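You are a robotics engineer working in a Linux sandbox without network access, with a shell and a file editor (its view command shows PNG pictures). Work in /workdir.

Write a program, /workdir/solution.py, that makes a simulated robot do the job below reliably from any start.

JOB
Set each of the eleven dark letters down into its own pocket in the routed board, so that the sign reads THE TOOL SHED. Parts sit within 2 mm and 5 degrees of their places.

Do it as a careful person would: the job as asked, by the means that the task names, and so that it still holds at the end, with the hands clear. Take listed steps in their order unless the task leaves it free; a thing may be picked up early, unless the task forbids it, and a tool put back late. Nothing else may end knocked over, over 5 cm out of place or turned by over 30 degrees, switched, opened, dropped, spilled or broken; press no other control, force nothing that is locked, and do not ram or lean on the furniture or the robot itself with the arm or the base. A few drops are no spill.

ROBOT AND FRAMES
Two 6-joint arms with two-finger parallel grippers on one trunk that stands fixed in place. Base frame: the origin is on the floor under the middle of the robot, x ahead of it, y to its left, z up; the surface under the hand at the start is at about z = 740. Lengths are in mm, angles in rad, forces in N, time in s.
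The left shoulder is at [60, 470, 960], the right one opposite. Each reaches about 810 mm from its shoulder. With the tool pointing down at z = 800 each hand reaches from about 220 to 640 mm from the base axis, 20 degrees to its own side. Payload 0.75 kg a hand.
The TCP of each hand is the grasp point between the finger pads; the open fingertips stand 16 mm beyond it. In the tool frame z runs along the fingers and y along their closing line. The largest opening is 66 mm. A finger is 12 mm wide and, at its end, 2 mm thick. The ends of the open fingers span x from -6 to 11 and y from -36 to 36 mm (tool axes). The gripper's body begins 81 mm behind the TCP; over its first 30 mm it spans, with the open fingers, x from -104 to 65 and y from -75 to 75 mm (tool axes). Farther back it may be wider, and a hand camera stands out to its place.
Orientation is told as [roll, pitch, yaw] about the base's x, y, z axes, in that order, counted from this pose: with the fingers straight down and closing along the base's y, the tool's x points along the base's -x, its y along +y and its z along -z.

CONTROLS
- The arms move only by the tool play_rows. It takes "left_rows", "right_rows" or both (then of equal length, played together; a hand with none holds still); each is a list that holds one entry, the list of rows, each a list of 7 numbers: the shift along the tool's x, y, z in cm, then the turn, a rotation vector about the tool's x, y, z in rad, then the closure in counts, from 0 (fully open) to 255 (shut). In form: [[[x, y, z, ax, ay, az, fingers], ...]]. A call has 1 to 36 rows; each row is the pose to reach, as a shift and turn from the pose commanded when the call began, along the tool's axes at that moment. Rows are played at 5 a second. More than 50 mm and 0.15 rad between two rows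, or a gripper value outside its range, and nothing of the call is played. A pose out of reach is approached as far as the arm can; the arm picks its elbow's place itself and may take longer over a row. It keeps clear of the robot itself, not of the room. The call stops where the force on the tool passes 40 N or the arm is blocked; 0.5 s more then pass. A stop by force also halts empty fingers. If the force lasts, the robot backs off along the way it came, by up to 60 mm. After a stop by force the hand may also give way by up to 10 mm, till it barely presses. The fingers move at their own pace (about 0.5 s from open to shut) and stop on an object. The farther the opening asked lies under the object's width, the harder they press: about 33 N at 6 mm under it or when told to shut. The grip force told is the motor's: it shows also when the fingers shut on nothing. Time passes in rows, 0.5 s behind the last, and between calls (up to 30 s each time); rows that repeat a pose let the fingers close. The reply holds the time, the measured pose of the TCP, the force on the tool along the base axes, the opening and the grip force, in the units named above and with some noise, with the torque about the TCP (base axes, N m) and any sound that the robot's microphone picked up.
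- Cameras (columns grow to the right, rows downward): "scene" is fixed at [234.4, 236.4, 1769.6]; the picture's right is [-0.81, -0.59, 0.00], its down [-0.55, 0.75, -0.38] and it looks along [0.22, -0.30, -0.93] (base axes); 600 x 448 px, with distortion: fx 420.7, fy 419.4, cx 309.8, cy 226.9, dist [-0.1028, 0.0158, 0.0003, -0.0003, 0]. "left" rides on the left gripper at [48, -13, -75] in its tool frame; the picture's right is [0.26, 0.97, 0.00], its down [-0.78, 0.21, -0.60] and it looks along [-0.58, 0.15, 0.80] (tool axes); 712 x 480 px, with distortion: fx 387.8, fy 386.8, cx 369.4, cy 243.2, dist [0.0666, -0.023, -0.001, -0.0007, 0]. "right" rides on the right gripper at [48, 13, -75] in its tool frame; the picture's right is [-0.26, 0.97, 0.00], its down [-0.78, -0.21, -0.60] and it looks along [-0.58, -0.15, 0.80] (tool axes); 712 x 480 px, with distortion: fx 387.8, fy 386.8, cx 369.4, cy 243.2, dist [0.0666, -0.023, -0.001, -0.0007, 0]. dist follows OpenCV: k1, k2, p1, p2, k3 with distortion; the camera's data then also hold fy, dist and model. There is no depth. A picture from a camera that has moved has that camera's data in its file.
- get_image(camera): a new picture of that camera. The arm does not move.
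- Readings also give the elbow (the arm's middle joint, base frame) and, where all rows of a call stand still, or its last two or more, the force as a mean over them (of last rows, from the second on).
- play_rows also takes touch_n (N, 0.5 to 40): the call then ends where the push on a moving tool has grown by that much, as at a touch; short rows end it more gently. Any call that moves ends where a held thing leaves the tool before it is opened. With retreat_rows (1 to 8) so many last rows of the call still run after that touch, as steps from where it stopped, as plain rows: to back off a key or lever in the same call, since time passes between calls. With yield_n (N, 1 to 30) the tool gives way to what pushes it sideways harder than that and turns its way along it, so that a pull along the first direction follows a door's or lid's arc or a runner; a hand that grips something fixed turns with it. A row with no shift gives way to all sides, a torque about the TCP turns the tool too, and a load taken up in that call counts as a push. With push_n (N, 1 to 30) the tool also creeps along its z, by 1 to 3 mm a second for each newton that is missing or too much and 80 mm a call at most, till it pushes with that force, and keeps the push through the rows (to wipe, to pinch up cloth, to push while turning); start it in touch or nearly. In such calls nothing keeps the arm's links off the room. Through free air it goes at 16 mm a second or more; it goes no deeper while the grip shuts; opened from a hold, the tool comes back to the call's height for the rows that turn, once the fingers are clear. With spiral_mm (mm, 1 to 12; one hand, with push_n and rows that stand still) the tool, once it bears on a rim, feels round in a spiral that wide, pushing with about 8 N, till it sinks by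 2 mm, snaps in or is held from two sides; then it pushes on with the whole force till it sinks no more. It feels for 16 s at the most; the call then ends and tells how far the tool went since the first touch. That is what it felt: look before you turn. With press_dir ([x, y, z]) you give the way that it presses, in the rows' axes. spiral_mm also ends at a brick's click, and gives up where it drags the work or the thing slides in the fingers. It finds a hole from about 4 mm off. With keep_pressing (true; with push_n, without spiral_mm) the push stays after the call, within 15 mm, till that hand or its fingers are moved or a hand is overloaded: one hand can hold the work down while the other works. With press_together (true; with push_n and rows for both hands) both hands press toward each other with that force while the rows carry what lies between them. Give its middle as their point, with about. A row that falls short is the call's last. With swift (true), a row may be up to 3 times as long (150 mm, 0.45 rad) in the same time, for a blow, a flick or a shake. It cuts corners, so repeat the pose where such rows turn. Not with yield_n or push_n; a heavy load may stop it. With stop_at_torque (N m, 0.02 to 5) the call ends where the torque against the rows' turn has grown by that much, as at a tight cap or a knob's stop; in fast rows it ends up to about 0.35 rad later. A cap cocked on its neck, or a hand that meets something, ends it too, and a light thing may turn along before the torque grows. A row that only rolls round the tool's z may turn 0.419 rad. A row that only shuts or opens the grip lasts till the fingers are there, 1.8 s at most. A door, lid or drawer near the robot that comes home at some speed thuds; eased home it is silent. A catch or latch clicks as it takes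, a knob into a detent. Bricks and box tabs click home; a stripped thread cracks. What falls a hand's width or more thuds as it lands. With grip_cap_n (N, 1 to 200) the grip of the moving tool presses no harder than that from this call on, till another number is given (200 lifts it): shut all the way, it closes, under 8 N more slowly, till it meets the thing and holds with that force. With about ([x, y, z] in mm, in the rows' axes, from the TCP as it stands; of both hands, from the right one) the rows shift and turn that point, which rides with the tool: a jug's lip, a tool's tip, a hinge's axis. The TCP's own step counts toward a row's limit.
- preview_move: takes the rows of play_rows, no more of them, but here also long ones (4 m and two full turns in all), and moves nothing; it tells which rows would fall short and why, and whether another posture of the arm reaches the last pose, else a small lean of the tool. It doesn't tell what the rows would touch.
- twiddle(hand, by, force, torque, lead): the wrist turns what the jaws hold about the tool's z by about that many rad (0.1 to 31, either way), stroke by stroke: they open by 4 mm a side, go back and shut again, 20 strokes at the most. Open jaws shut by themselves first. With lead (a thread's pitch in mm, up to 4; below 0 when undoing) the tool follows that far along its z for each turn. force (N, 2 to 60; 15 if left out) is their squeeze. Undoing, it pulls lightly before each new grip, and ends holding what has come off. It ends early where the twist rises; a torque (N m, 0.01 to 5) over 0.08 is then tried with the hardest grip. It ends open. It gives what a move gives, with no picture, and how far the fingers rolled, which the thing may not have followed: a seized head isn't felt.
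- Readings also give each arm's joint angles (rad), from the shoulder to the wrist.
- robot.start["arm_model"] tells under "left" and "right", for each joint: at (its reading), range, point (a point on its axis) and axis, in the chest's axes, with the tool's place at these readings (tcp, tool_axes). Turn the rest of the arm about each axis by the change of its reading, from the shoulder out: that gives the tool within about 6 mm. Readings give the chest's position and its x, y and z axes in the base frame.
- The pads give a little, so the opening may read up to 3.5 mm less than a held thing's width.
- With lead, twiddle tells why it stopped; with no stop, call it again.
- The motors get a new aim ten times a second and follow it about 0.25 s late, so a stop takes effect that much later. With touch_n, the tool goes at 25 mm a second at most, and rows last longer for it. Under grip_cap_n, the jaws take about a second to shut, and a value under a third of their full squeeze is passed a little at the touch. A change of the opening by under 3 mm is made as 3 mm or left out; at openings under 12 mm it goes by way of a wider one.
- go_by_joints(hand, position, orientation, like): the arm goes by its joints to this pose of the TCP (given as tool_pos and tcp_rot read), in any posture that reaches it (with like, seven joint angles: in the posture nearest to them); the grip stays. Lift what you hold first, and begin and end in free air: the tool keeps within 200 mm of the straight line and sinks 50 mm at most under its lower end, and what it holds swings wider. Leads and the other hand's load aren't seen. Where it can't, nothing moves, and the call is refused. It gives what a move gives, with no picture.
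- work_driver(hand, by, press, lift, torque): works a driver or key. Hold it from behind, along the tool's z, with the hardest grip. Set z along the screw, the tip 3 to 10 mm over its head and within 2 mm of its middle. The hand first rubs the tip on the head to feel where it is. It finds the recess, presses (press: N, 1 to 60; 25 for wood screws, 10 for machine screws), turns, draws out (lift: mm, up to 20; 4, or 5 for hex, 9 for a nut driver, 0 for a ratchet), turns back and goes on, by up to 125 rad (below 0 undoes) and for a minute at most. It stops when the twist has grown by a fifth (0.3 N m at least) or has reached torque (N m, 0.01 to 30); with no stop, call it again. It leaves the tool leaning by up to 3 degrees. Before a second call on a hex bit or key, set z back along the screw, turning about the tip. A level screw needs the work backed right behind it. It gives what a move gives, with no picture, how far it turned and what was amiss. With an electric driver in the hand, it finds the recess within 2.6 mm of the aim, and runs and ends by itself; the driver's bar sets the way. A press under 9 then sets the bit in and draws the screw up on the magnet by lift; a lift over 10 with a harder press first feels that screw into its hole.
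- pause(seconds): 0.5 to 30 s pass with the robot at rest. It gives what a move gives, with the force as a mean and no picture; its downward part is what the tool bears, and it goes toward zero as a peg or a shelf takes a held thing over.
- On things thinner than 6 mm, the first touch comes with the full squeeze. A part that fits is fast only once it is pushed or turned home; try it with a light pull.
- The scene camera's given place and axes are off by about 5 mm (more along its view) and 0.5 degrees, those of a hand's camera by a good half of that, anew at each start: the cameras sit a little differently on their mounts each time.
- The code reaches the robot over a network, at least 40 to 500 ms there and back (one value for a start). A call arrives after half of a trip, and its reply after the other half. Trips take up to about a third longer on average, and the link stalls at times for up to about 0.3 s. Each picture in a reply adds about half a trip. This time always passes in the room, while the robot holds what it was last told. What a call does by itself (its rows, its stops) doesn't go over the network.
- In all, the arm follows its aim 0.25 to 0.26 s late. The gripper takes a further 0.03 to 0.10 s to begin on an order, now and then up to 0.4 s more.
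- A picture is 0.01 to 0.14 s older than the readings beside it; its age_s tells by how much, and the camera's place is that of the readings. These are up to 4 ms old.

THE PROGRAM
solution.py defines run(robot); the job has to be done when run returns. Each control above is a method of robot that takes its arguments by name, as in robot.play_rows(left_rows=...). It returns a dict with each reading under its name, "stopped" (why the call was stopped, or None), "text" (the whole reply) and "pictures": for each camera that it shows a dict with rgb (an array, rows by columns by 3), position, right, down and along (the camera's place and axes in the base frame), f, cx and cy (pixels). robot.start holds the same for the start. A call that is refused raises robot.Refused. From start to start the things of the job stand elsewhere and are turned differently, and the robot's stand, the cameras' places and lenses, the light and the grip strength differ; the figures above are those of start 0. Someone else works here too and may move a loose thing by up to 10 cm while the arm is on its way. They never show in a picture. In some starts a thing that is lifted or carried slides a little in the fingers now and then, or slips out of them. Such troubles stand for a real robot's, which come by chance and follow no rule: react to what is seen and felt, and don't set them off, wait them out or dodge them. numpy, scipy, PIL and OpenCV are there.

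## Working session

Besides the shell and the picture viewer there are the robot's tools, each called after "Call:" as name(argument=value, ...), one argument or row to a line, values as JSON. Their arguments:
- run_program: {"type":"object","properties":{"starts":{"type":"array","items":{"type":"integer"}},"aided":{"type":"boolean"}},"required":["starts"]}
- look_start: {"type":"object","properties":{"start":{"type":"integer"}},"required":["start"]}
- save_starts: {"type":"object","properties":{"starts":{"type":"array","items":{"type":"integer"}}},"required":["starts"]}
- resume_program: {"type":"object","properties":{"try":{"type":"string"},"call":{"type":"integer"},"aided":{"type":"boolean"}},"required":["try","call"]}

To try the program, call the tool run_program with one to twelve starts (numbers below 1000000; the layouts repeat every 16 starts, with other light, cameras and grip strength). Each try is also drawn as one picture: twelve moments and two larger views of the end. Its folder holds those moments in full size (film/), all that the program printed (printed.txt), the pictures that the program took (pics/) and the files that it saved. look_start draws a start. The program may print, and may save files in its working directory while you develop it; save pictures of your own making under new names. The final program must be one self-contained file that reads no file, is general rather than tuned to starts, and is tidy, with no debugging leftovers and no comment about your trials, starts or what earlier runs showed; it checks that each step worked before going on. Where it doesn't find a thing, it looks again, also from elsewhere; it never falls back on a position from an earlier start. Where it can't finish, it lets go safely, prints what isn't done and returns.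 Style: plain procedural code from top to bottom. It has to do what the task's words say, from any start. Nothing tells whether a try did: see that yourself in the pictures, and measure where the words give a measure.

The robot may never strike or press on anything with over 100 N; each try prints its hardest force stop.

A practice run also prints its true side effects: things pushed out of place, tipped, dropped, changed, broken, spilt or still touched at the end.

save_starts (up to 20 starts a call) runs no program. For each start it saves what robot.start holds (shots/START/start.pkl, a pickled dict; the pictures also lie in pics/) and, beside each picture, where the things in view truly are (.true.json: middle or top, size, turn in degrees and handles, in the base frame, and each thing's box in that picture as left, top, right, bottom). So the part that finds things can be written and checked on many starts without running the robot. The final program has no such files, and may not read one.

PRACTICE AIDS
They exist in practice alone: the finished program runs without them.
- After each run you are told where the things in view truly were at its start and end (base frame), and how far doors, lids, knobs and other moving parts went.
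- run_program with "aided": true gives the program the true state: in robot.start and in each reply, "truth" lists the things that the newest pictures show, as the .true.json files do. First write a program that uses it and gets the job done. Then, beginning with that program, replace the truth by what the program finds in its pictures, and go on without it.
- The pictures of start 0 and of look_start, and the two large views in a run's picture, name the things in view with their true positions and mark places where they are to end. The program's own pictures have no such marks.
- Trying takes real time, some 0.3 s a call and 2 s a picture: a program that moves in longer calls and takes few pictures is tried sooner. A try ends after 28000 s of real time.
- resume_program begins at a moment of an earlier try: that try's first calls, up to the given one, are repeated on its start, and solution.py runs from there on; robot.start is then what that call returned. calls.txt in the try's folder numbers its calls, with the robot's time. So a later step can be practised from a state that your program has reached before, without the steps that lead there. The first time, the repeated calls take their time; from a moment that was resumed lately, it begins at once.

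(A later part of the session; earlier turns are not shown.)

Call:
run_program(
  starts=[31,42,43,44,45,46],
  aided=true,
)

```text
start 31: the program ran to its end; ended at 1163 s after 544 calls; force stops 1, the hardest at 50 N; side effects: none; picture: runs/024_start31/film.png
truly, at the start (base frame, mm): t-shaped letter middle [486.0, -279.0, 749.0], turned -97.0 degrees; h-shaped letter middle [413.0, 269.0, 749.0], turned -104.0 degrees; e-shaped letter middle [418.0, -360.0, 749.0], turned -2.0 degrees; t-shaped letter middle [558.0, 334.0, 749.0], turned -161.0 degrees; o-shaped letter middle [647.0, 290.0, 749.0], turned -59.0 degrees; o-shaped letter middle [609.0, -357.0, 749.0], turned -107.0 degrees; l-shaped letter middle [480.0, 381.0, 749.0], turned 89.0 degrees; s-shaped letter middle [354.0, -251.0, 749.0], turned -71.0 degrees; h-shaped letter middle [498.0, -341.0, 749.0], turned -10.0 degrees; e-shaped letter middle [531.0, 263.0, 749.0], turned -107.0 degrees; d-shaped letter middle [651.0, -281.0, 749.0], turned -141.0 degrees; routed sign board middle [495.0, 0.0, 749.0], turned -90.0 degrees
truly, at the end (base frame, mm): t-shaped letter middle [531.0, -12.0, 761.0], turned -90.0 degrees; h-shaped letter middle [530.0, 98.0, 761.0], turned 90.0 degrees; e-shaped letter middle [458.0, -23.0, 761.0], turned -90.0 degrees; t-shaped letter middle [531.0, 143.0, 761.0], turned -90.0 degrees; o-shaped letter middle [531.0, -99.0, 761.0], turned -90.0 degrees; o-shaped letter middle [531.0, -56.0, 761.0], turned -90.0 degrees; l-shaped letter middle [530.0, -143.0, 761.0], turned -90.0 degrees; s-shaped letter middle [459.0, 65.0, 761.0], turned -90.0 degrees; h-shaped letter middle [459.0, 22.0, 761.0], turned -90.0 degrees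; e-shaped letter middle [530.0, 55.0, 761.0], turned -90.0 degrees; d-shaped letter middle [458.0, -67.0, 761.0], turned -90.0 degrees; radio module middle [463.0, 537.0, 758.0], turned -90.0 degrees; motor driver middle [463.0, 582.0, 760.0], turned -90.0 degrees; motor driver middle [517.0, 537.0, 760.0], turned -90.0 degrees; motor driver middle [517.0, 582.0, 760.0], turned -90.0 degrees; motor driver middle [463.0, 627.0, 760.0], turned -90.0 degrees

start 42: the program ran to its end; ended at 1746 s after 727 calls; force stops 0; side effects: none; picture: runs/024_start42/film.png
truly, at the start (base frame, mm): t-shaped letter middle [478.0, -303.0, 749.0], turned -108.0 degrees; h-shaped letter middle [389.0, 274.0, 749.0], turned -78.0 degrees; e-shaped letter middle [450.0, -374.0, 749.0], turned 13.0 degrees; t-shaped letter middle [588.0, 386.0, 749.0], turned 178.0 degrees; o-shaped letter middle [641.0, 284.0, 749.0], turned -71.0 degrees; o-shaped letter middle [628.0, -366.0, 749.0], turned -78.0 degrees; l-shaped letter middle [465.0, 265.0, 749.0], turned 61.0 degrees; s-shaped letter middle [326.0, -236.0, 749.0], turned -17.0 degrees; h-shaped letter middle [508.0, -386.0, 749.0], turned 13.0 degrees; e-shaped letter middle [539.0, 263.0, 749.0], turned -112.0 degrees; d-shaped letter middle [637.0, -231.0, 749.0], turned -170.0 degrees; routed sign board middle [495.0, 0.0, 749.0], turned -90.0 degrees
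truly, at the end (base frame, mm): t-shaped letter middle [531.0, 142.0, 761.0], turned -90.0 degrees; h-shaped letter middle [530.0, 99.0, 761.0], turned 90.0 degrees; e-shaped letter middle [458.0, -23.0, 761.0], turned -90.0 degrees; t-shaped letter middle [530.0, -11.0, 761.0], turned -90.0 degrees; o-shaped letter middle [530.0, -100.0, 761.0], turned -90.0 degrees; o-shaped letter middle [530.0, -56.0, 761.0], turned -90.0 degrees; l-shaped letter middle [530.0, -144.0, 761.0], turned -90.0 degrees; h-shaped letter middle [458.0, 21.0, 761.0], turned 90.0 degrees; e-shaped letter middle [530.0, 55.0, 761.0], turned -90.0 degrees; d-shaped letter middle [458.0, -67.0, 761.0], turned -90.0 degrees; radio module middle [463.0, 537.0, 758.0], turned -90.0 degrees; motor driver middle [463.0, 582.0, 760.0], turned -90.0 degrees; motor driver middle [517.0, 537.0, 760.0], turned -90.0 degrees; motor driver middle [517.0, 582.0, 760.0], turned -90.0 degrees; motor driver middle [463.0, 627.0, 760.0], turned -90.0 degrees

start 43: the program ran to its end; ended at 1338 s after 689 calls; force stops 0; side effects: none; picture: runs/024_start43/film.png
truly, at the start (base frame, mm): t-shaped letter middle [525.0, -253.0, 749.0], turned -83.0 degrees; h-shaped letter middle [339.0, 194.0, 749.0], turned -114.0 degrees; e-shaped letter middle [356.0, -319.0, 749.0], turned -43.0 degrees; t-shaped letter middle [431.0, 263.0, 749.0], turned -176.0 degrees; o-shaped letter middle [617.0, 308.0, 749.0], turned -95.0 degrees; o-shaped letter middle [648.0, -382.0, 749.0], turned -93.0 degrees; l-shaped letter middle [478.0, 375.0, 749.0], turned 44.0 degrees; s-shaped letter middle [455.0, -277.0, 749.0], turned -38.0 degrees; h-shaped letter middle [531.0, -371.0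, 749.0], turned 19.0 degrees; e-shaped letter middle [533.0, 253.0, 749.0], turned -117.0 degrees; d-shaped letter middle [604.0, -284.0, 749.0], turned -175.0 degrees; routed sign board middle [495.0, 0.0, 749.0], turned -90.0 degrees; leaflet middle [776.0, -88.0, 873.0], turned -89.0 degrees
truly, at the end (base frame, mm): t-shaped letter middle [530.0, -12.0, 761.0], turned -90.0 degrees; h-shaped letter middle [530.0, 99.0, 761.0], turned -90.0 degrees; e-shaped letter middle [458.0, -23.0, 761.0], turned -90.0 degrees; t-shaped letter middle [530.0, 143.0, 761.0], turned 90.0 degrees; o-shaped letter middle [530.0, -100.0, 761.0], turned -90.0 degrees; o-shaped letter middle [531.0, -56.0, 761.0], turned -90.0 degrees; l-shaped letter middle [530.0, -144.0, 761.0], turned -90.0 degrees; s-shaped letter middle [459.0, 65.0, 761.0], turned -90.0 degrees; h-shaped letter middle [459.0, 21.0, 761.0], turned -90.0 degrees; e-shaped letter middle [530.0, 55.0, 761.0], turned -90.0 degrees; d-shaped letter middle [458.0, -67.0, 761.0], turned -90.0 degrees; radio module middle [463.0, 537.0, 758.0], turned -90.0 degrees; motor driver middle [517.0, 537.0, 760.0], turned -90.0 degrees; motor driver middle [463.0, 582.0, 760.0], turned -90.0 degrees; motor driver middle [517.0, 582.0, 760.0], turned -90.0 degrees; motor driver middle [463.0, 627.0, 760.0], turned -90.0 degrees

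start 44: the program ran to its end; ended at 1128 s after 574 calls; force stops 0; side effects: none; picture: runs/024_start44/film.png
truly, at the start (base frame, mm): t-shaped letter middle [555.0, -257.0, 749.0], turned -98.0 degrees; h-shaped letter middle [402.0, 269.0, 749.0], turned -102.0 degrees; e-shaped letter middle [327.0, -298.0, 749.0], turned -10.0 degrees; t-shaped letter middle [493.0, 368.0, 749.0], turned -154.0 degrees; o-shaped letter middle [627.0, 249.0, 749.0], turned -105.0 degrees; o-shaped letter middle [727.0, -333.0, 749.0], turned -104.0 degrees; l-shaped letter middle [410.0, 362.0, 749.0], turned 114.0 degrees; s-shaped letter middle [400.0, -295.0, 749.0], turned -77.0 degrees; h-shaped letter middle [481.0, -360.0, 749.0], turned 21.0 degrees; e-shaped letter middle [548.0, 277.0, 749.0], turned -109.0 degrees; d-shaped letter middle [625.0, -278.0, 749.0], turned -143.0 degrees; routed sign board middle [495.0, 0.0, 749.0], turned -90.0 degrees
truly, at the end (base frame, mm): t-shaped letter middle [530.0, 144.0, 761.0], turned -90.0 degrees; h-shaped letter middle [531.0, 100.0, 761.0], turned 90.0 degrees; e-shaped letter middle [459.0, -21.0, 761.0], turned -90.0 degrees; t-shaped letter middle [530.0, -10.0, 761.0], turned -90.0 degrees; o-shaped letter middle [531.0, -98.0, 761.0], turned 91.0 degrees; o-shaped letter middle [531.0, -55.0, 761.0], turned -90.0 degrees; s-shaped letter middle [458.0, 67.0, 761.0], turned 90.0 degrees; h-shaped letter middle [459.0, 22.0, 761.0], turned -90.0 degrees; e-shaped letter middle [530.0, 56.0, 761.0], turned -90.0 degrees; d-shaped letter middle [458.0, -66.0, 761.0], turned -90.0 degrees; radio module middle [463.0, 537.0, 758.0], turned -90.0 degrees; motor driver middle [463.0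, 582.0, 760.0], turned -90.0 degrees; motor driver middle [517.0, 537.0, 760.0], turned -90.0 degrees; motor driver middle [517.0, 582.0, 760.0], turned -90.0 degrees; motor driver middle [463.0, 627.0, 760.0], turned -90.0 degrees

start 45: the program ran to its end; ended at 872 s after 458 calls; force stops 0; side effects: none; picture: runs/024_start45/film.png
truly, at the start (base frame, mm): t-shaped letter middle [511.0, -243.0, 749.0], turned -58.0 degrees; h-shaped letter middle [344.0, 261.0, 749.0], turned -132.0 degrees; e-shaped letter middle [358.0, -288.0, 749.0], turned 20.0 degrees; t-shaped letter middle [560.0, 384.0, 749.0], turned -157.0 degrees; o-shaped letter middle [636.0, 282.0, 749.0], turned -74.0 degrees; o-shaped letter middle [632.0, -265.0, 749.0], turned -66.0 degrees; l-shaped letter middle [450.0, 264.0, 749.0], turned 70.0 degrees; s-shaped letter middle [463.0, -309.0, 749.0], turned -71.0 degrees; h-shaped letter middle [594.0, -368.0, 749.0], turned -27.0 degrees; e-shaped letter middle [534.0, 267.0, 749.0], turned -123.0 degrees; d-shaped letter middle [716.0, -220.0, 749.0], turned -149.0 degrees; routed sign board middle [495.0, 0.0, 749.0], turned -90.0 degrees
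truly, at the end (base frame, mm): t-shaped letter middle [531.0, -11.0, 761.0], turned -89.0 degrees; h-shaped letter middle [530.0, 99.0, 761.0], turned 90.0 degrees; e-shaped letter middle [458.0, -22.0, 761.0], turned -90.0 degrees; t-shaped letter middle [530.0, 142.0, 761.0], turned 90.0 degrees; o-shaped letter middle [531.0, -99.0, 761.0], turned -90.0 degrees; o-shaped letter middle [530.0, -55.0, 761.0], turned -90.0 degrees; l-shaped letter middle [530.0, -144.0, 761.0], turned -90.0 degrees; s-shaped letter middle [459.0, 65.0, 761.0], turned -90.0 degrees; h-shaped letter middle [459.0, 22.0, 761.0], turned 90.0 degrees; e-shaped letter middle [530.0, 55.0, 761.0], turned -90.0 degrees; d-shaped letter middle [458.0, -67.0, 761.0], turned -90.0 degrees; motor driver middle [517.0, 537.0, 760.0], turned -90.0 degrees

start 46: the program ran to its end; ended at 1598 s after 781 calls; force stops 0; side effects: none; picture: runs/024_start46/film.png
truly, at the start (base frame, mm): t-shaped letter middle [435.0, -287.0, 749.0], turned -58.0 degrees; h-shaped letter middle [393.0, 244.0, 749.0], turned -85.0 degrees; e-shaped letter middle [400.0, -376.0, 749.0], turned -3.0 degrees; t-shaped letter middle [568.0, 342.0, 749.0], turned 174.0 degrees; o-shaped letter middle [644.0, 312.0, 749.0], turned -58.0 degrees; o-shaped letter middle [686.0, -356.0, 749.0], turned -103.0 degrees; l-shaped letter middle [369.0, 334.0, 749.0], turned 44.0 degrees; s-shaped letter middle [343.0, -140.0, 749.0], turned -27.0 degrees; h-shaped letter middle [574.0, -382.0, 749.0], turned -15.0 degrees; e-shaped letter middle [550.0, 245.0, 749.0], turned -113.0 degrees; d-shaped letter middle [673.0, -274.0, 749.0], turned -166.0 degrees; routed sign board middle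 [495.0, 0.0, 749.0], turned -90.0 degrees; leaflet middle [735.0, 7.0, 873.0], turned -88.0 degrees
truly, at the end (base frame, mm): t-shaped letter middle [530.0, -11.0, 761.0], turned -90.0 degrees; h-shaped letter middle [530.0, 99.0, 761.0], turned 90.0 degrees; e-shaped letter middle [458.0, -23.0, 761.0], turned -90.0 degrees; t-shaped letter middle [530.0, 143.0, 761.0], turned -90.0 degrees; o-shaped letter middle [530.0, -99.0, 761.0], turned 90.0 degrees; o-shaped letter middle [531.0, -55.0, 761.0], turned -90.0 degrees; l-shaped letter middle [531.0, -144.0, 761.0], turned -90.0 degrees; s-shaped letter middle [458.0, 65.0, 761.0], turned -90.0 degrees; h-shaped letter middle [458.0, 21.0, 761.0], turned 90.0 degrees; e-shaped letter middle [530.0, 55.0, 761.0], turned -90.0 degrees; d-shaped letter middle [459.0, -66.0, 761.0], turned -90.0 degrees; radio module middle [463.0, 538.0, 758.0], turned -90.0 degrees; motor driver middle [463.0, 582.0, 760.0], turned -90.0 degrees; motor driver middle [517.0, 538.0, 760.0], turned -90.0 degrees; motor driver middle [517.0, 583.0, 760.0], turned -90.0 degrees; motor driver middle [463.0, 628.0, 760.0], turned -90.0 degrees
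```

```bash
cd /workdir && ls runs | tail -5 && ls runs/024* && for d in runs/024*/*/; do echo $d; grep -c "Not done" $d/printed.txt; tail -3 $d/printed.txt | cut -c1-200; done; cat dev/summ.sh
```

```text
024_start42
024_start43
024_start44
024_start45
024_start46
runs/024_start31:
calls.txt
film
film.png
log.pkl
pics
printed.txt
snap.pkl
solution.py

runs/024_start42:
calls.txt
film
film.png
log.pkl
pics
printed.txt
snap.pkl
solution.py

runs/024_start43:
calls.txt
film
film.png
log.pkl
pics
printed.txt
snap.pkl
solution.py

runs/024_start44:
calls.txt
film
film.png
log.pkl
pics
printed.txt
snap.pkl
solution.py

runs/024_start45:
calls.txt
film
film.png
log.pkl
pics
printed.txt
snap.pkl
solution.py

runs/024_start46:
calls.txt
film
film.png
log.pkl
pics
printed.txt
snap.pkl
solution.py
runs/024_start31/film/
runs/024_start31/pics/
runs/024_start42/film/
runs/024_start42/pics/
runs/024_start43/film/
runs/024_start43/pics/
runs/024_start44/film/
runs/024_start44/pics/
runs/024_start45/film/
runs/024_start45/pics/
runs/024_start46/film/
runs/024_start46/pics/
#!/bin/bash
# summ.sh RUNPREFIX: the odd lines of traced runs
for d in /workdir/runs/$1*; do echo "#### $(basename $d) $(grep 'end cpu' $d/printed.txt)"; grep -E "FAILED|NO SINK|DROPPED|EXAMINE|TESTDROP|STOPPED|REFUSED|SOUND|UNSEEN|MULTI|SITS\?|RESYNC|GONE|KIND|Not done|CLEARING|Traceback|Error|not found|could not|lost [1-9]|None [0-9]|drift" $d/printed.txt | sed -E 's/ +/ /g; s/puzzles.*//; s/observe (left|right) \([^)]*\) [0-9.]*s/obs/' | cut -c1-${2:-150}; donegrep: runs/024_start31/film//printed.txt: No such file or directory
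tail: cannot open 'runs/024_start31/film//printed.txt' for reading: No such file or directory
grep: runs/024_start31/pics//printed.txt: No such file or directory
tail: cannot open 'runs/024_start31/pics//printed.txt' for reading: No such file or directory
grep: runs/024_start42/film//printed.txt: No such file or directory
tail: cannot open 'runs/024_start42/film//printed.txt' for reading: No such file or directory
grep: runs/024_start42/pics//printed.txt: No such file or directory
tail: cannot open 'runs/024_start42/pics//printed.txt' for reading: No such file or directory
grep: runs/024_start43/film//printed.txt: No such file or directory
tail: cannot open 'runs/024_start43/film//printed.txt' for reading: No such file or directory
grep: runs/024_start43/pics//printed.txt: No such file or directory
tail: cannot open 'runs/024_start43/pics//printed.txt' for reading: No such file or directory
grep: runs/024_start44/film//printed.txt: No such file or directory
tail: cannot open 'runs/024_start44/film//printed.txt' for reading: No such file or directory
grep: runs/024_start44/pics//printed.txt: No such file or directory
tail: cannot open 'runs/024_start44/pics//printed.txt' for reading: No such file or directory
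grep: runs/024_start45/film//printed.txt: No such file or directory
tail: cannot open 'runs/024_start45/film//printed.txt' for reading: No such file or directory
grep: runs/024_start45/pics//printed.txt: No such file or directory
tail: cannot open 'runs/024_start45/pics//printed.txt' for reading: No such file or directory
grep: runs/024_start46/film//printed.txt: No such file or directory
tail: cannot open 'runs/024_start46/film//printed.txt' for reading: No such file or directory
grep: runs/024_start46/pics//printed.txt: No such file or directory
tail: cannot open 'runs/024_start46/pics//printed.txt' for reading: No such file or directory
```

```bash
cd /workdir && wc -l src/*.py && cat src/z_main.py
```

```text
  128 src/a_geom.py
  129 src/b_cam.py
   68 src/c_board.py
   93 src/d_arm.py
   58 src/e_fingers.py
  219 src/f_letters.py
  124 src/g_motion.py
  272 src/h_plan.py
  167 src/i_travel.py
  285 src/j_find.py
  237 src/k_handle.py
   56 src/z_main.py
 1836 total
# ---------------------------------------------------------------- the job

def fill_pocket(robot, world, arms, pocket):
    for _ in range(9):
        if world["lost_at"]:
            search(robot, world, arms, 16)
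        move = plan_move(world, arms, pocket) if pocket in open_pockets(world) else None
        if move is None:
            return
        arm = move["arm"]
        make_way(robot, world, arms, arm)
        if pick_up(robot, world, move):
            if move["pocket"] is None:
                set_down(robot, world, arm, move["goal"])
                continue
            set_into_pocket(robot, world, arms, move)
        if pocket in open_pockets(world):
            world["failures"].append((arm["side"], move["grip"]["name"]))


def make_sign(robot, world, arms):
    for arm in arms:
        go_by_joints(robot, arm, joints_for(arm, park_pose(arm)))
    if not find_board_and_card(robot, world, arms):
        print("The board and the card behind it were not found.")
        return
    for arm in arms:
        make_way(robot, world, arms, arm)
        if not calibrate(robot, world, arm):
            print(f"The {arm['side']} hand's camera could not be placed by the board.")
            return
    anchor(world, arms)
    for arm in arms:
        plan_viewpoints(robot, world, arm)
    for _ in range(3):
        search(robot, world, arms, 24)
        for pocket in open_pockets(world):
            fill_pocket(robot, world, arms, pocket)
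        inspect(robot, world, arms, [letter for letter in world["letters"] if letter["pocket"] is not None])
        if not open_pockets(world):
            return


def run(robot):
    arms = [new_arm(robot.start, side) for side in ("right", "left")]
    world = {"letters": [], "failures": [], "lost_at": []}
    try:
        make_sign(robot, world, arms)
    except robot.Refused as refusal:
        print("The robot refused a move:", refusal)
    for arm in arms if "card" in world else []:
        if holding(world, arm):
            set_down(robot, world, arm, levelled(arm["held"]["pose"]))
        park(robot, world, arm)
    for pocket in open_pockets(world):
        print(f"Not done: the {POCKETS[pocket][0]} in pocket {pocket + 1} of {len(POCKETS)}.")
```

```bash
cd /workdir && for d in runs/024*; do echo $d $(grep -c "Not done" $d/printed.txt); tail -2 $d/printed.txt | cut -c1-200; done; dev/summ.sh 024 130 | grep -v "drift\|hold" | head -230
```

```text
runs/024_start31 0


runs/024_start42 0


runs/024_start43 0


runs/024_start44 0


runs/024_start45 0


runs/024_start46 0


#### 024_start31 [544 1163s] end cpu 122
[82 151s] TESTDROP T (545.5 209.2 808.7 y-118 t0.7) ([575.0, 246.0, 751.0], 179.0, 90) gap 0.0
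[82 151s] DROPPED T (547.1 210.8 826.6 y-118 t176.8)
[92 171s] EXAMINE [575 240] ['T3:1.06'] ('T', '(570.0 238.5 750.4 y180 t89.6)', None, 'TRUE t d[-0.2 -0.6 0.6] y179.0 t90')
[122 243s] obs GONE T(331.0 -11.1 749.0 y90 t0.0) 
[122 243s] PICK FAILED gap 65.9 grip 0.2
[149 298s] TESTDROP H (512.5 130.6 809.7 y-54 t5.9) ([493.0, 162.0, 767.0], 129.0, 0) gap 0.0
[149 298s] DROPPED H (509.9 128.0 827.3 y36 t173.0)
[159 316s] EXAMINE [488 156] ['H3:0.91'] ('H', '(488.4 153.9 766.9 y-51 t0.9)', None, 'TRUE h d[-0.6 -0.1 0.1] y129.0 t0')
[187 368s] TESTDROP E (538.9 108.3 810.8 y-95 t0.8) ([592.0, 193.0, 761.0], 42.0, 156) gap 0.0
[187 368s] DROPPED E (541.0 116.0 827.2 y-95 t160.1)
[199 397s] EXAMINE [608 177] ['E3:1.07'] ('E', '(586.9 184.4 761.1 y42 t23.8)', None, 'TRUE e d[-0.1 0.4 -0.1] y42.0 t156')
[279 561s] TESTDROP O (434.9 -88.0 804.4 y-177 t12.7) ([441.0, -78.0, 767.0], 4.0, 0) gap 0.0
[279 561s] DROPPED O (435.3 -87.1 821.0 y-87 t178.5)
[289 588s] EXAMINE [437 -78] ['O3:0.90'] ('O', '(436.3 -86.4 766.9 y-176 t0.5)', None, 'TRUE o d[-0.5 0.2 0.1] y4.0 t0')
[331 682s] TESTDROP L (405.7 -58.9 833.0 y-90 t1.2) ([418.0, -62.0, 754.0], -179.0, 90) gap 0.0
[331 682s] DROPPED L (406.6 -54.0 851.5 y91 t163.5)
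[341 701s] EXAMINE [410 -69] ['L3:1.03'] ('L', '(413.0 -69.8 753.7 y-175 t89.5)', None, 'TRUE l d[-0.2 -0.4 0.3] y-179.0 t90')
[349 735s] STOPPED play_rows stopped in row 6 (right hand): the force on the tool passed its limit at 50 N (the readings are from 
[354 742s] RESYNC right [-0.61 5.91 -2.76 0.45 -1.39 6.3 ]
[357 748s] obs +L(453.9 -255.2 748.9 y82 t0.3) s3.7 TRUE l d[-1.1 0. 0.1] y81.0 t0; GONE L(472.2 -278.5 749.0 y89 t0.0) 
[357 748s] PICK FAILED gap 65.9 grip 0.0
[383 801s] TESTDROP S (384.2 -94.2 803.5 y4 t33.3) ([356.0, -116.0, 749.0], 77.0, 180) gap 0.0
[383 801s] DROPPED S (386.6 -93.1 821.6 y-175 t178.0)
[393 820s] EXAMINE [ 350 -123] ['S3:1.06'] ('S', '(351.2 -124.4 749.6 y77 t177.9)', None, 'TRUE s d[-0.4 0.2 -0.6] y77.0 t180')
[445 942s] TESTDROP H (502.2 -196.9 824.8 y-55 t33.0) ([563.0, -218.0, 754.0], 73.0, 23) gap 0.0
[445 942s] DROPPED H (501.7 -199.3 841.6 y-145 t169.7)
[455 963s] EXAMINE [ 560 -231] ['H3:0.88'] ('H', '(558.2 -226.2 753.8 y-107 t22.1)', None, 'TRUE h d[-0.4 0. 0.2] y73.0 t23')
[481 1015s] TESTDROP E (466.4 -200.9 834.8 y-50 t6.0) ([522.0, -279.0, 749.0], 15.0, 180) gap 0.0
[481 1015s] DROPPED E (468.2 -202.2 852.1 y130 t173.7)
[512 1076s] TESTDROP D (493.2 -111.5 823.0 y-100 t0.5) ([453.0, -170.0, 767.0], 25.0, 180) gap 0.0
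[512 1076s] DROPPED D (492.6 -112.1 839.8 y82 t161.1)
[522 1099s] EXAMINE [ 446 -174] ['D3:0.93'] ('D', '(448.8 -177.5 766.7 y25 t0.8)', None, 'TRUE d d[-1. -0.7 0.3] y25.0 t180')
#### 024_start42 [727 1746s] end cpu 181
[72 160s] TESTDROP T (573.8 238.4 808.3 y-126 t1.5) ([636.0, 231.0, 749.0], 65.0, 0) gap 0.0
[72 160s] DROPPED T (577.7 238.2 824.5 y-125 t177.5)
[118 261s] TESTDROP H (510.4 160.2 808.9 y-35 t9.3) ([464.0, 175.0, 767.0], 69.0, 180) gap 0.0
[118 261s] DROPPED H (508.3 158.7 824.4 y55 t175.6)
[128 283s] EXAMINE [470 186] ['H3:1.01'] ('H', '(471.0 180.0 766.9 y68 t0.6)', None, 'TRUE h d[-0.6 0.8 0.1] y69.0 t180')
[187 415s] TESTDROP T (425.8 59.7 813.3 y-90 t0.4) ([421.0, 53.0, 767.0], -91.0, 0) gap 0.0
[187 415s] DROPPED T (426.9 47.9 825.0 y90 t143.8)
[198 442s] EXAMINE [437 63] ['T3:0.96'] ('T', '(426.9 59.2 766.9 y-91 t0.3)', None, 'TRUE t d[-0.6 -0. 0.1] y-91.0 t0')
[226 503s] TESTDROP O (585.5 -135.9 807.5 y94 t1.8) ([578.0, -143.0, 767.0], -88.0, 0) gap 0.0
[226 503s] DROPPED O (583.6 -135.4 826.2 y-176 t161.9)
[236 526s] EXAMINE [ 602 -129] ['O3:0.94'] ('O', '(582.7 -138.1 766.8 y-88 t0.7)', None, 'TRUE o d[-1.1 -0.1 0.2] y-88.0 t0')
[309 702s] TESTDROP L (486.3 -93.9 832.3 y-90 t1.3) ([486.0, -101.0, 767.0], -77.0, 0) gap 0.0
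[309 702s] DROPPED L (487.2 -90.9 848.2 y90 t163.6)
[319 722s] EXAMINE [479 -93] ['L3:0.90'] ('L', '(490.6 -95.5 766.8 y-78 t0.8)', None, 'TRUE l d[-0.6 0.1 0.2] y-77.0 t0')
[334 762s] SITS? L None slant 10 TRUE l d[-1. 0. 0.] y-90.0 t0
[362 824s] TESTDROP H (516.3 -100.8 833.7 y66 t1.7) ([512.0, -101.0, 779.0], 67.0, 0) gap 0.0
[362 824s] DROPPED H (507.2 -94.8 848.8 y-25 t153.7)
[397 902s] BOARD UNSEEN
[399 906s] BOARD UNSEEN
[401 911s] BOARD UNSEEN
[401 911s] EXAMINE [527 549] ['H2:0.52'] nothing
[405 927s] BOARD UNSEEN
[409 936s] BOARD UNSEEN
[409 936s] EXAMINE [476 549] ['H3:0.04'] nothing
[413 949s] BOARD UNSEEN
[415 953s] BOARD UNSEEN
[417 958s] BOARD UNSEEN
[419 962s] BOARD UNSEEN
[419 962s] EXAMINE [527 549] ['H3:0.12'] nothing
[419 962s] == pocket 8 H None 0.0s
[433 993s] TESTDROP E (478.6 -239.1 831.3 y-29 t10.3) ([514.0, -273.0, 756.0], -27.0, 90) gap 0.0
[433 993s] DROPPED E (483.2 -239.5 848.4 y150 t173.7)
[443 1010s] EXAMINE [ 515 -273] ['H3:0.80', 'E3:1.25'] ('E', '(517.4 -268.1 755.6 y129 t89.5)', None, 'TRUE e d[-0.9 0.4 0.4] y-27
[470 1096s] BOARD UNSEEN
[472 1101s] BOARD UNSEEN
[474 1106s] BOARD UNSEEN
[474 1106s] EXAMINE [527 549] ['H2:0.39'] nothing
[478 1115s] BOARD UNSEEN
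[482 1125s] BOARD UNSEEN
[482 1125s] EXAMINE [473 549] ['H3:0.05'] nothing
[486 1136s] BOARD UNSEEN
[488 1141s] BOARD UNSEEN
[490 1146s] BOARD UNSEEN
[492 1150s] BOARD UNSEEN
[492 1150s] EXAMINE [527 549] ['H3:0.10'] nothing
[543 1271s] SITS? O 0.39 slant 34 TRUE o d[-0. -1. 0.] y-90.0 t0
[551 1293s] SITS? O 0.39 slant 30 TRUE o d[-0. -1. 0.] y-90.0 t0
[551 1293s] inspected, lost 1
[561 1315s] SITS? O 0.41 slant 28 TRUE o d[-0. -1. 0.] y-90.0 t0
[561 1315s] SITS? O 0.43 slant 24 TRUE o d[-0. -1. 0.] y-90.0 t0
[561 1315s] SITS? O 0.47 slant 30 TRUE o d[-0. -1. 0.] y-90.0 t0
[561 1315s] EXAMINE [536 -96] ['H3:0.68', 'O3:0.30'] ('H', '(520.6 -96.0 778.4 y-125 t0.6)', None, 'TRUE h d[-0.7 -0.6 0.6] y56.0 
[592 1401s] BOARD UNSEEN
[594 1406s] BOARD UNSEEN
[596 1411s] BOARD UNSEEN
[596 1411s] EXAMINE [527 549] ['O2:0.29'] nothing
[600 1425s] BOARD UNSEEN
[604 1435s] BOARD UNSEEN
[604 1435s] EXAMINE [473 549] ['O3:0.06'] nothing
[608 1446s] BOARD UNSEEN
[610 1451s] BOARD UNSEEN
[612 1455s] BOARD UNSEEN
[614 1460s] BOARD UNSEEN
[614 1460s] EXAMINE [527 549] ['O3:0.15'] nothing
[632 1507s] EXAMINE [551 -99] [] nothing
[642 1532s] BOARD UNSEEN
[644 1538s] BOARD UNSEEN
[646 1541s] BOARD UNSEEN
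[646 1541s] EXAMINE [479 549] ['O3:0.32'] nothing
[663 1584s] == pocket 5 O None 0.0s
[721 1731s] EXAMINE [533 -96] [] ('O', '(535.0 -93.8 761.0 y-91 t0.0)', 5, 'TRUE o d[-1. -1. 0.] y-90.0 t0')
#### 024_start43 [689 1338s] end cpu 151
[75 121s] TESTDROP T (463.3 222.7 810.1 y-148 t2.1) ([449.0, 234.0, 751.0], -30.0, 90) gap 0.0
[75 121s] DROPPED T (467.4 222.7 826.7 y-147 t173.8)
[85 142s] EXAMINE [443 234] ['T3:1.08'] ('T', '(442.0 235.1 751.6 y152 t89.1)', None, 'TRUE t d[ 0.6 0.3 -0.6] y-30.0 t90')
[126 218s] TESTDROP H (442.8 139.9 806.1 y-19 t9.1) ([450.0, 136.0, 767.0], 164.0, 0) gap 0.0
[126 218s] DROPPED H (444.3 137.5 822.5 y70 t177.5)
[136 239s] EXAMINE [440 141] ['H3:0.85'] ('H', '(443.9 136.8 766.4 y-17 t0.7)', None, 'TRUE h d[-0.3 0.6 0.6] y164.0 t0')
[181 322s] TESTDROP T (540.7 -71.2 805.8 y-88 t1.3) ([548.0, -72.0, 767.0], -88.0, 0) gap 0.0
[181 322s] DROPPED T (541.8 -80.4 818.1 y92 t148.6)
[191 342s] EXAMINE [548 -69] ['T3:0.97'] ('T', '(541.9 -71.3 766.7 y-88 t0.3)', None, 'TRUE t d[-0.3 0.7 0.3] y-88.0 t0')
[220 389s] TESTDROP O (605.5 -191.5 804.2 y90 t1.1) None gap 0.0
[220 389s] DROPPED O (604.2 -190.6 823.5 y180 t160.7)
[270 480s] TESTDROP O (474.0 -68.0 831.9 y90 t1.0) ([484.0, -69.0, 767.0], -91.0, 0) gap 0.0
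[270 480s] DROPPED O (474.6 -73.5 848.9 y90 t164.6)
[280 497s] EXAMINE [476 -69] ['O3:0.90'] ('O', '(478.3 -68.2 766.8 y88 t0.9)', None, 'TRUE o d[-0.7 0.6 0.2] y-91.0 t0')
[322 578s] TESTDROP L (449.8 -81.6 837.2 y-90 t1.3) ([455.0, -83.0, 767.0], -89.0, 0) gap 0.0
[322 578s] DROPPED L (449.9 -77.8 852.5 y90 t163.2)
[332 600s] EXAMINE [440 -75] ['L3:0.91'] ('L', '(449.5 -81.4 766.8 y-89 t0.7)', None, 'TRUE l d[-0.9 -0.2 0.2] y-89.0 t0')
[357 653s] TESTDROP S (455.3 -92.7 807.1 y0 t43.6) ([495.0, -74.0, 773.0], -139.0, 17) gap 0.0
[357 653s] DROPPED S (453.4 -93.6 825.5 y-176 t168.0)
[369 678s] EXAMINE [482 -63] ['S3:0.83'] ('S', '(488.7 -72.4 772.8 y-139 t16.3)', None, 'TRUE s d[-0.1 -0.3 0.2] y-139.0 t17')
[398 732s] TESTDROP H (512.8 -99.5 805.9 y66 t1.1) ([518.0, -97.0, 779.0], 65.0, 0) gap 0.0
[398 732s] DROPPED H (506.5 -95.4 822.5 y-24 t156.4)
[437 807s] == pocket 8 H None 0.0s
[452 829s] TESTDROP E (435.9 -156.2 835.9 y-71 t2.3) ([447.0, -175.0, 767.0], -73.0, 0) gap 0.0
[452 829s] DROPPED E (437.9 -159.6 853.9 y109 t166.9)
[462 848s] EXAMINE [ 440 -168] ['H3:0.52', 'E3:1.01'] ('E', '(441.4 -173.0 766.8 y-73 t1.2)', None, 'TRUE e d[-0.8 -0.7 0.2] y-73.
[479 898s] BOARD UNSEEN
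[483 905s] BOARD UNSEEN
[483 905s] EXAMINE [458 549] ['H3:0.04'] nothing
[495 941s] BOARD UNSEEN
[497 944s] BOARD UNSEEN
[499 948s] BOARD UNSEEN
[499 948s] EXAMINE [461 549] ['H2:0.16'] nothing
[544 1029s] SITS? O 0.40 slant 43 TRUE o d[-1. -1. 0.] y-90.0 t0
[546 1033s] SITS? O 0.40 slant 33 TRUE o d[-1. -1. 0.] y-90.0 t0
[548 1038s] SITS? O 0.34 slant 39 TRUE o d[-1. -1. 0.] y-90.0 t0
[548 1038s] inspected, lost 1
[558 1056s] SITS? O 0.30 slant 22 TRUE o d[-1. -1. 0.] y-90.0 t0
[558 1056s] SITS? O 0.46 slant 40 TRUE o d[-1. -1. 0.] y-90.0 t0
[558 1056s] SITS? O 0.34 slant 34 TRUE o d[-1. -1. 0.] y-90.0 t0
[558 1056s] EXAMINE [524 -96] ['H3:0.88', 'O3:0.44'] ('H', '(512.1 -95.0 778.4 y65 t0.4)', None, 'TRUE h d[-0.5 -0.7 0.6] y65.0 t0
[625 1209s] == pocket 5 O None 0.0s
[684 1328s] EXAMINE [527 -96] [] ('O', '(524.6 -97.6 761.0 y-90 t0.0)', 5, 'TRUE o d[-1. -1. 0.] y-90.0 t0')
#### 024_start44 [574 1128s] end cpu 153
[71 123s] TESTDROP T (539.4 224.3 812.3 y-111 t1.0) ([521.0, 263.0, 761.0], -17.0, 142) gap 0.0
[71 123s] DROPPED T (540.8 225.4 828.6 y-111 t176.9)
[105 187s] obs GONE T(523.9 266.8 748.9 y162 t0.1) 
[114 199s] TESTDROP H (466.6 214.8 807.1 y15 t8.3) ([404.0, 223.0, 754.0], -48.0, 157) gap 0.0
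[114 199s] DROPPED H (469.6 211.2 824.5 y104 t176.0)
[124 214s] EXAMINE [407 231] ['T3:0.45', 'H3:1.08'] ('H', '(407.6 225.9 753.4 y133 t23.0)', None, 'TRUE h d[-0.6 0.7 0.6] y-48.0 t
[126 229s] BOARD UNSEEN
[130 235s] EXAMINE [521 255] ['T3:0.94'] ('T', '(524.1 268.5 762.1 y162 t35.4)', None, 'TRUE t d[-0.5 -0.9 -1.1] y-17.0 t142')
[151 282s] PICK FAILED gap 58.6 grip 0.1
[154 293s] obs GONE T(524.7 267.9 760.5 y163 t38.4) 
[154 293s] PICK FAILED gap 51.6 grip 0.1
[160 307s] obs +E(555.8 292.5 749.6 y-128 t0.1) s3.0 TRUE e d[-0.3 0.3 -0.6] y-129.0 t0; GONE E(552.0 285.2 748.6 y-114 t0.2) 
[169 318s] TESTDROP E (550.5 182.3 834.7 y-109 t2.7) ([553.0, 263.0, 749.0], 136.0, 180) gap 0.0
[169 318s] DROPPED E (555.0 191.0 852.7 y-109 t162.8)
[171 324s] obs +E(555.1 268.2 749.1 y136 t0.1) s1.8 TRUE e d[ 0.5 -0.4 -0.1] y136.0 t180; +T(513.3 266.7 748.8 y28 t0.0) s1.9 TRUE
[231 430s] TESTDROP O (607.4 -119.8 801.3 y86 t1.0) None gap 0.0
[231 430s] DROPPED O (596.7 -118.3 817.2 y-3 t149.1)
[282 520s] TESTDROP O (447.8 -43.1 806.3 y150 t28.1) ([464.0, -33.0, 767.0], -12.0, 0) gap 0.0
[282 520s] DROPPED O (446.8 -43.4 823.3 y-119 t167.8)
[292 538s] EXAMINE [470 -30] ['O3:0.89'] ('O', '(469.3 -29.2 766.9 y168 t0.8)', None, 'TRUE o d[-0.1 0.3 0.1] y-12.0 t0')
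[334 624s] TESTDROP L (464.0 -81.0 839.0 y-90 t1.6) ([474.0, -100.0, 764.0], -128.0, 90) gap 0.0
[334 624s] DROPPED L (464.2 -75.0 856.0 y91 t167.1)
[344 639s] EXAMINE [485 -96] ['L3:1.03'] ('L', '(480.5 -96.0 763.8 y-128 t90.0)', None, 'TRUE l d[-0.6 0.2 0.2] y-128.0 t90')
[353 669s] PICK FAILED gap 22.4 grip 0.0
[355 671s] PICK FAILED gap 15.9 grip 0.0
[365 686s] EXAMINE [473 -81] ['L3:1.04'] ('L', '(465.2 -86.1 764.0 y-120 t89.7)', None, 'TRUE l d[-0.4 0.2 0. ] y-121.0 t90')
[374 715s] PICK FAILED gap 21.9 grip 0.1
[376 717s] PICK FAILED gap 28.8 grip 0.1
[386 738s] EXAMINE [437 -96] ['L3:1.10'] ('L', '(436.4 -95.1 764.2 y-120 t89.9)', None, 'TRUE l d[-0.5 0.9 -0.2] y-121.0 t90')
[395 766s] PICK FAILED gap 21.9 grip 0.0
[397 768s] PICK FAILED gap 15.9 grip 0.0
[407 787s] EXAMINE [419 -63] ['L3:1.16'] ('L', '(423.3 -69.4 757.3 y-95 t51.9)', None, 'TRUE l d[-0.6 0.1 -0.3] y-96.0 t51')
[433 846s] TESTDROP S (459.6 -202.7 826.9 y100 t2.4) None gap 0.0
[433 846s] DROPPED S (461.8 -212.2 843.2 y100 t150.5)
[443 866s] EXAMINE [ 476 -252] ['S3:1.16'] ('S', '(473.6 -251.4 749.3 y-136 t179.6)', None, '')
[502 984s] TESTDROP H (512.4 -217.3 821.0 y134 t25.9) ([510.0, -243.0, 749.0], 133.0, 0) gap 0.0
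[502 984s] DROPPED H (512.8 -217.9 839.3 y-135 t175.3)
[544 1057s] TESTDROP D (521.4 -128.7 831.2 y-107 t0.2) ([536.0, -129.0, 779.0], -90.0, 10) gap 0.0
[544 1057s] DROPPED D (519.4 -131.7 846.1 y75 t159.9)
[554 1081s] EXAMINE [ 563 -111] ['D3:1.00'] ('D', '(543.1 -124.6 778.9 y-89 t10.4)', None, 'TRUE d d[-1. 0.3 0.1] y-90.0 t10')
#### 024_start45 [458 872s] end cpu 104
[78 139s] TESTDROP T (559.9 269.3 809.1 y-123 t0.9) ([608.0, 232.0, 749.0], -127.0, 180) gap 0.0
[78 139s] DROPPED T (564.0 270.4 825.6 y-123 t177.2)
[124 218s] TESTDROP E (548.8 183.9 804.2 y-109 t2.0) ([546.0, 182.0, 767.0], -117.0, 0) gap 0.0
[124 218s] DROPPED E (553.2 191.9 822.1 y-108 t162.4)
[130 230s] BOARD UNSEEN
[134 238s] EXAMINE [554 183] ['E3:0.99'] ('E', '(547.6 185.3 765.1 y-117 t1.0)', None, 'TRUE e d[-0.6 0.5 1.9] y-117.0 t0')
[164 292s] TESTDROP T (535.5 -101.7 833.1 y-77 t3.4) ([551.0, -139.0, 767.0], -53.0, 0) gap 0.0
[164 292s] DROPPED T (538.5 -107.2 850.0 y-77 t147.5)
[174 308s] EXAMINE [ 566 -129] ['T3:0.96'] ('T', '(555.3 -135.7 766.8 y-53 t0.3)', None, 'TRUE t d[-0.5 0.5 0.2] y-53.0 t0')
[203 356s] TESTDROP O (572.2 -105.7 804.3 y99 t2.8) ([572.0, -110.0, 767.0], -82.0, 0) gap 0.0
[203 356s] DROPPED O (569.4 -105.8 823.1 y-171 t158.5)
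[213 374s] EXAMINE [602 -99] ['O3:0.97'] ('O', '(575.7 -105.7 766.9 y98 t0.5)', None, 'TRUE o d[-0.2 -0.3 0.1] y-82.0 t0')
[288 524s] TESTDROP L (461.9 -81.0 841.3 y-90 t1.4) ([465.0, -95.0, 767.0], -51.0, 0) gap 0.0
[288 524s] DROPPED L (462.9 -75.8 857.7 y91 t167.0)
[298 544s] EXAMINE [458 -90] ['L3:0.87'] ('L', '(469.2 -91.5 766.8 y-50 t0.5)', None, 'TRUE l d[-0.9 -0.5 0.2] y-51.0 t0')
[323 595s] TESTDROP S (507.0 -90.2 831.8 y98 t4.0) ([499.0, -96.0, 774.0], -80.0, 19) gap 0.0
[323 595s] DROPPED S (509.2 -98.0 847.9 y99 t151.5)
[333 616s] EXAMINE [497 -93] ['S3:0.87'] ('S', '(502.8 -92.1 773.8 y-79 t19.1)', None, 'TRUE s d[-0.5 -0.6 0.2] y-80.0 t19')
[361 674s] TESTDROP H (560.3 -244.9 821.0 y76 t35.1) ([652.0, -239.0, 749.0], 98.0, 0) gap 0.0
[361 674s] DROPPED H (558.9 -233.4 844.4 y-111 t164.3)
[393 729s] TESTDROP E (438.4 -152.1 808.3 y-35 t5.9) ([445.0, -162.0, 767.0], -1.0, 0) gap 0.0
[393 729s] DROPPED E (441.3 -151.9 825.4 y145 t174.1)
[403 748s] EXAMINE [ 446 -156] ['E3:1.07'] ('E', '(449.3 -158.1 766.7 y-1 t0.2)', None, 'TRUE e d[-0.4 -1. 0.3] y-1.0 t0')
[431 802s] TESTDROP D (572.0 -122.2 828.8 y-115 t4.3) ([578.0, -125.0, 767.0], -93.0, 0) gap 0.0
[431 802s] DROPPED D (567.5 -126.2 841.5 y66 t143.8)
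[441 826s] EXAMINE [ 611 -120] ['D3:1.10'] ('D', '(582.5 -119.9 766.9 y-93 t0.7)', None, 'TRUE d d[-0.9 -1.1 0.1] y-93.0 t0')
#### 024_start46 [781 1598s] end cpu 171
[76 142s] TESTDROP T (564.1 250.2 809.0 y-142 t2.7) ([572.0, 373.0, 749.0], -65.0, 0) gap 0.0
[76 142s] DROPPED T (567.5 250.9 825.7 y-141 t177.6)
[90 167s] STOPPED play_rows stopped in row 14 (left hand): the held thing left the tool; the commanded pose is now the measured on
[91 168s] NO SINK 4 -0.8,1.3,6.5 -0.4,0.9,7.0 6.2,1.8,3.5 6.1,1.9,3.3 rot [-0.47 -0.63 0.15]
[91 168s] DROPPED T (539.1 146.1 789.0 y90 t168.8)
[92 170s] RESYNC left [-1.14 7. 0.83 1.06 -0.1 -1.26]
[103 193s] EXAMINE [542 144] [] ('T', '(533.0 143.4 761.0 y-90 t0.0)', 0, 'TRUE t d[-1. -0. 0.] y-90.0 t0')
[130 242s] TESTDROP E (542.7 141.3 839.1 y-100 t1.9) ([554.0, 141.0, 779.0], -118.0, 40) gap 0.0
[130 242s] DROPPED E (545.1 151.0 856.0 y-101 t157.5)
[140 258s] EXAMINE [569 141] ['E3:1.00'] ('E', '(556.6 140.8 778.6 y-118 t40.7)', None, 'TRUE e d[-0.6 0.6 0.4] y-118.0 t40')
[157 294s] obs GONE T(437.8 -285.7 749.0 y-58 t0.1) 
[157 294s] PICK FAILED gap 66.0 grip 0.2
```

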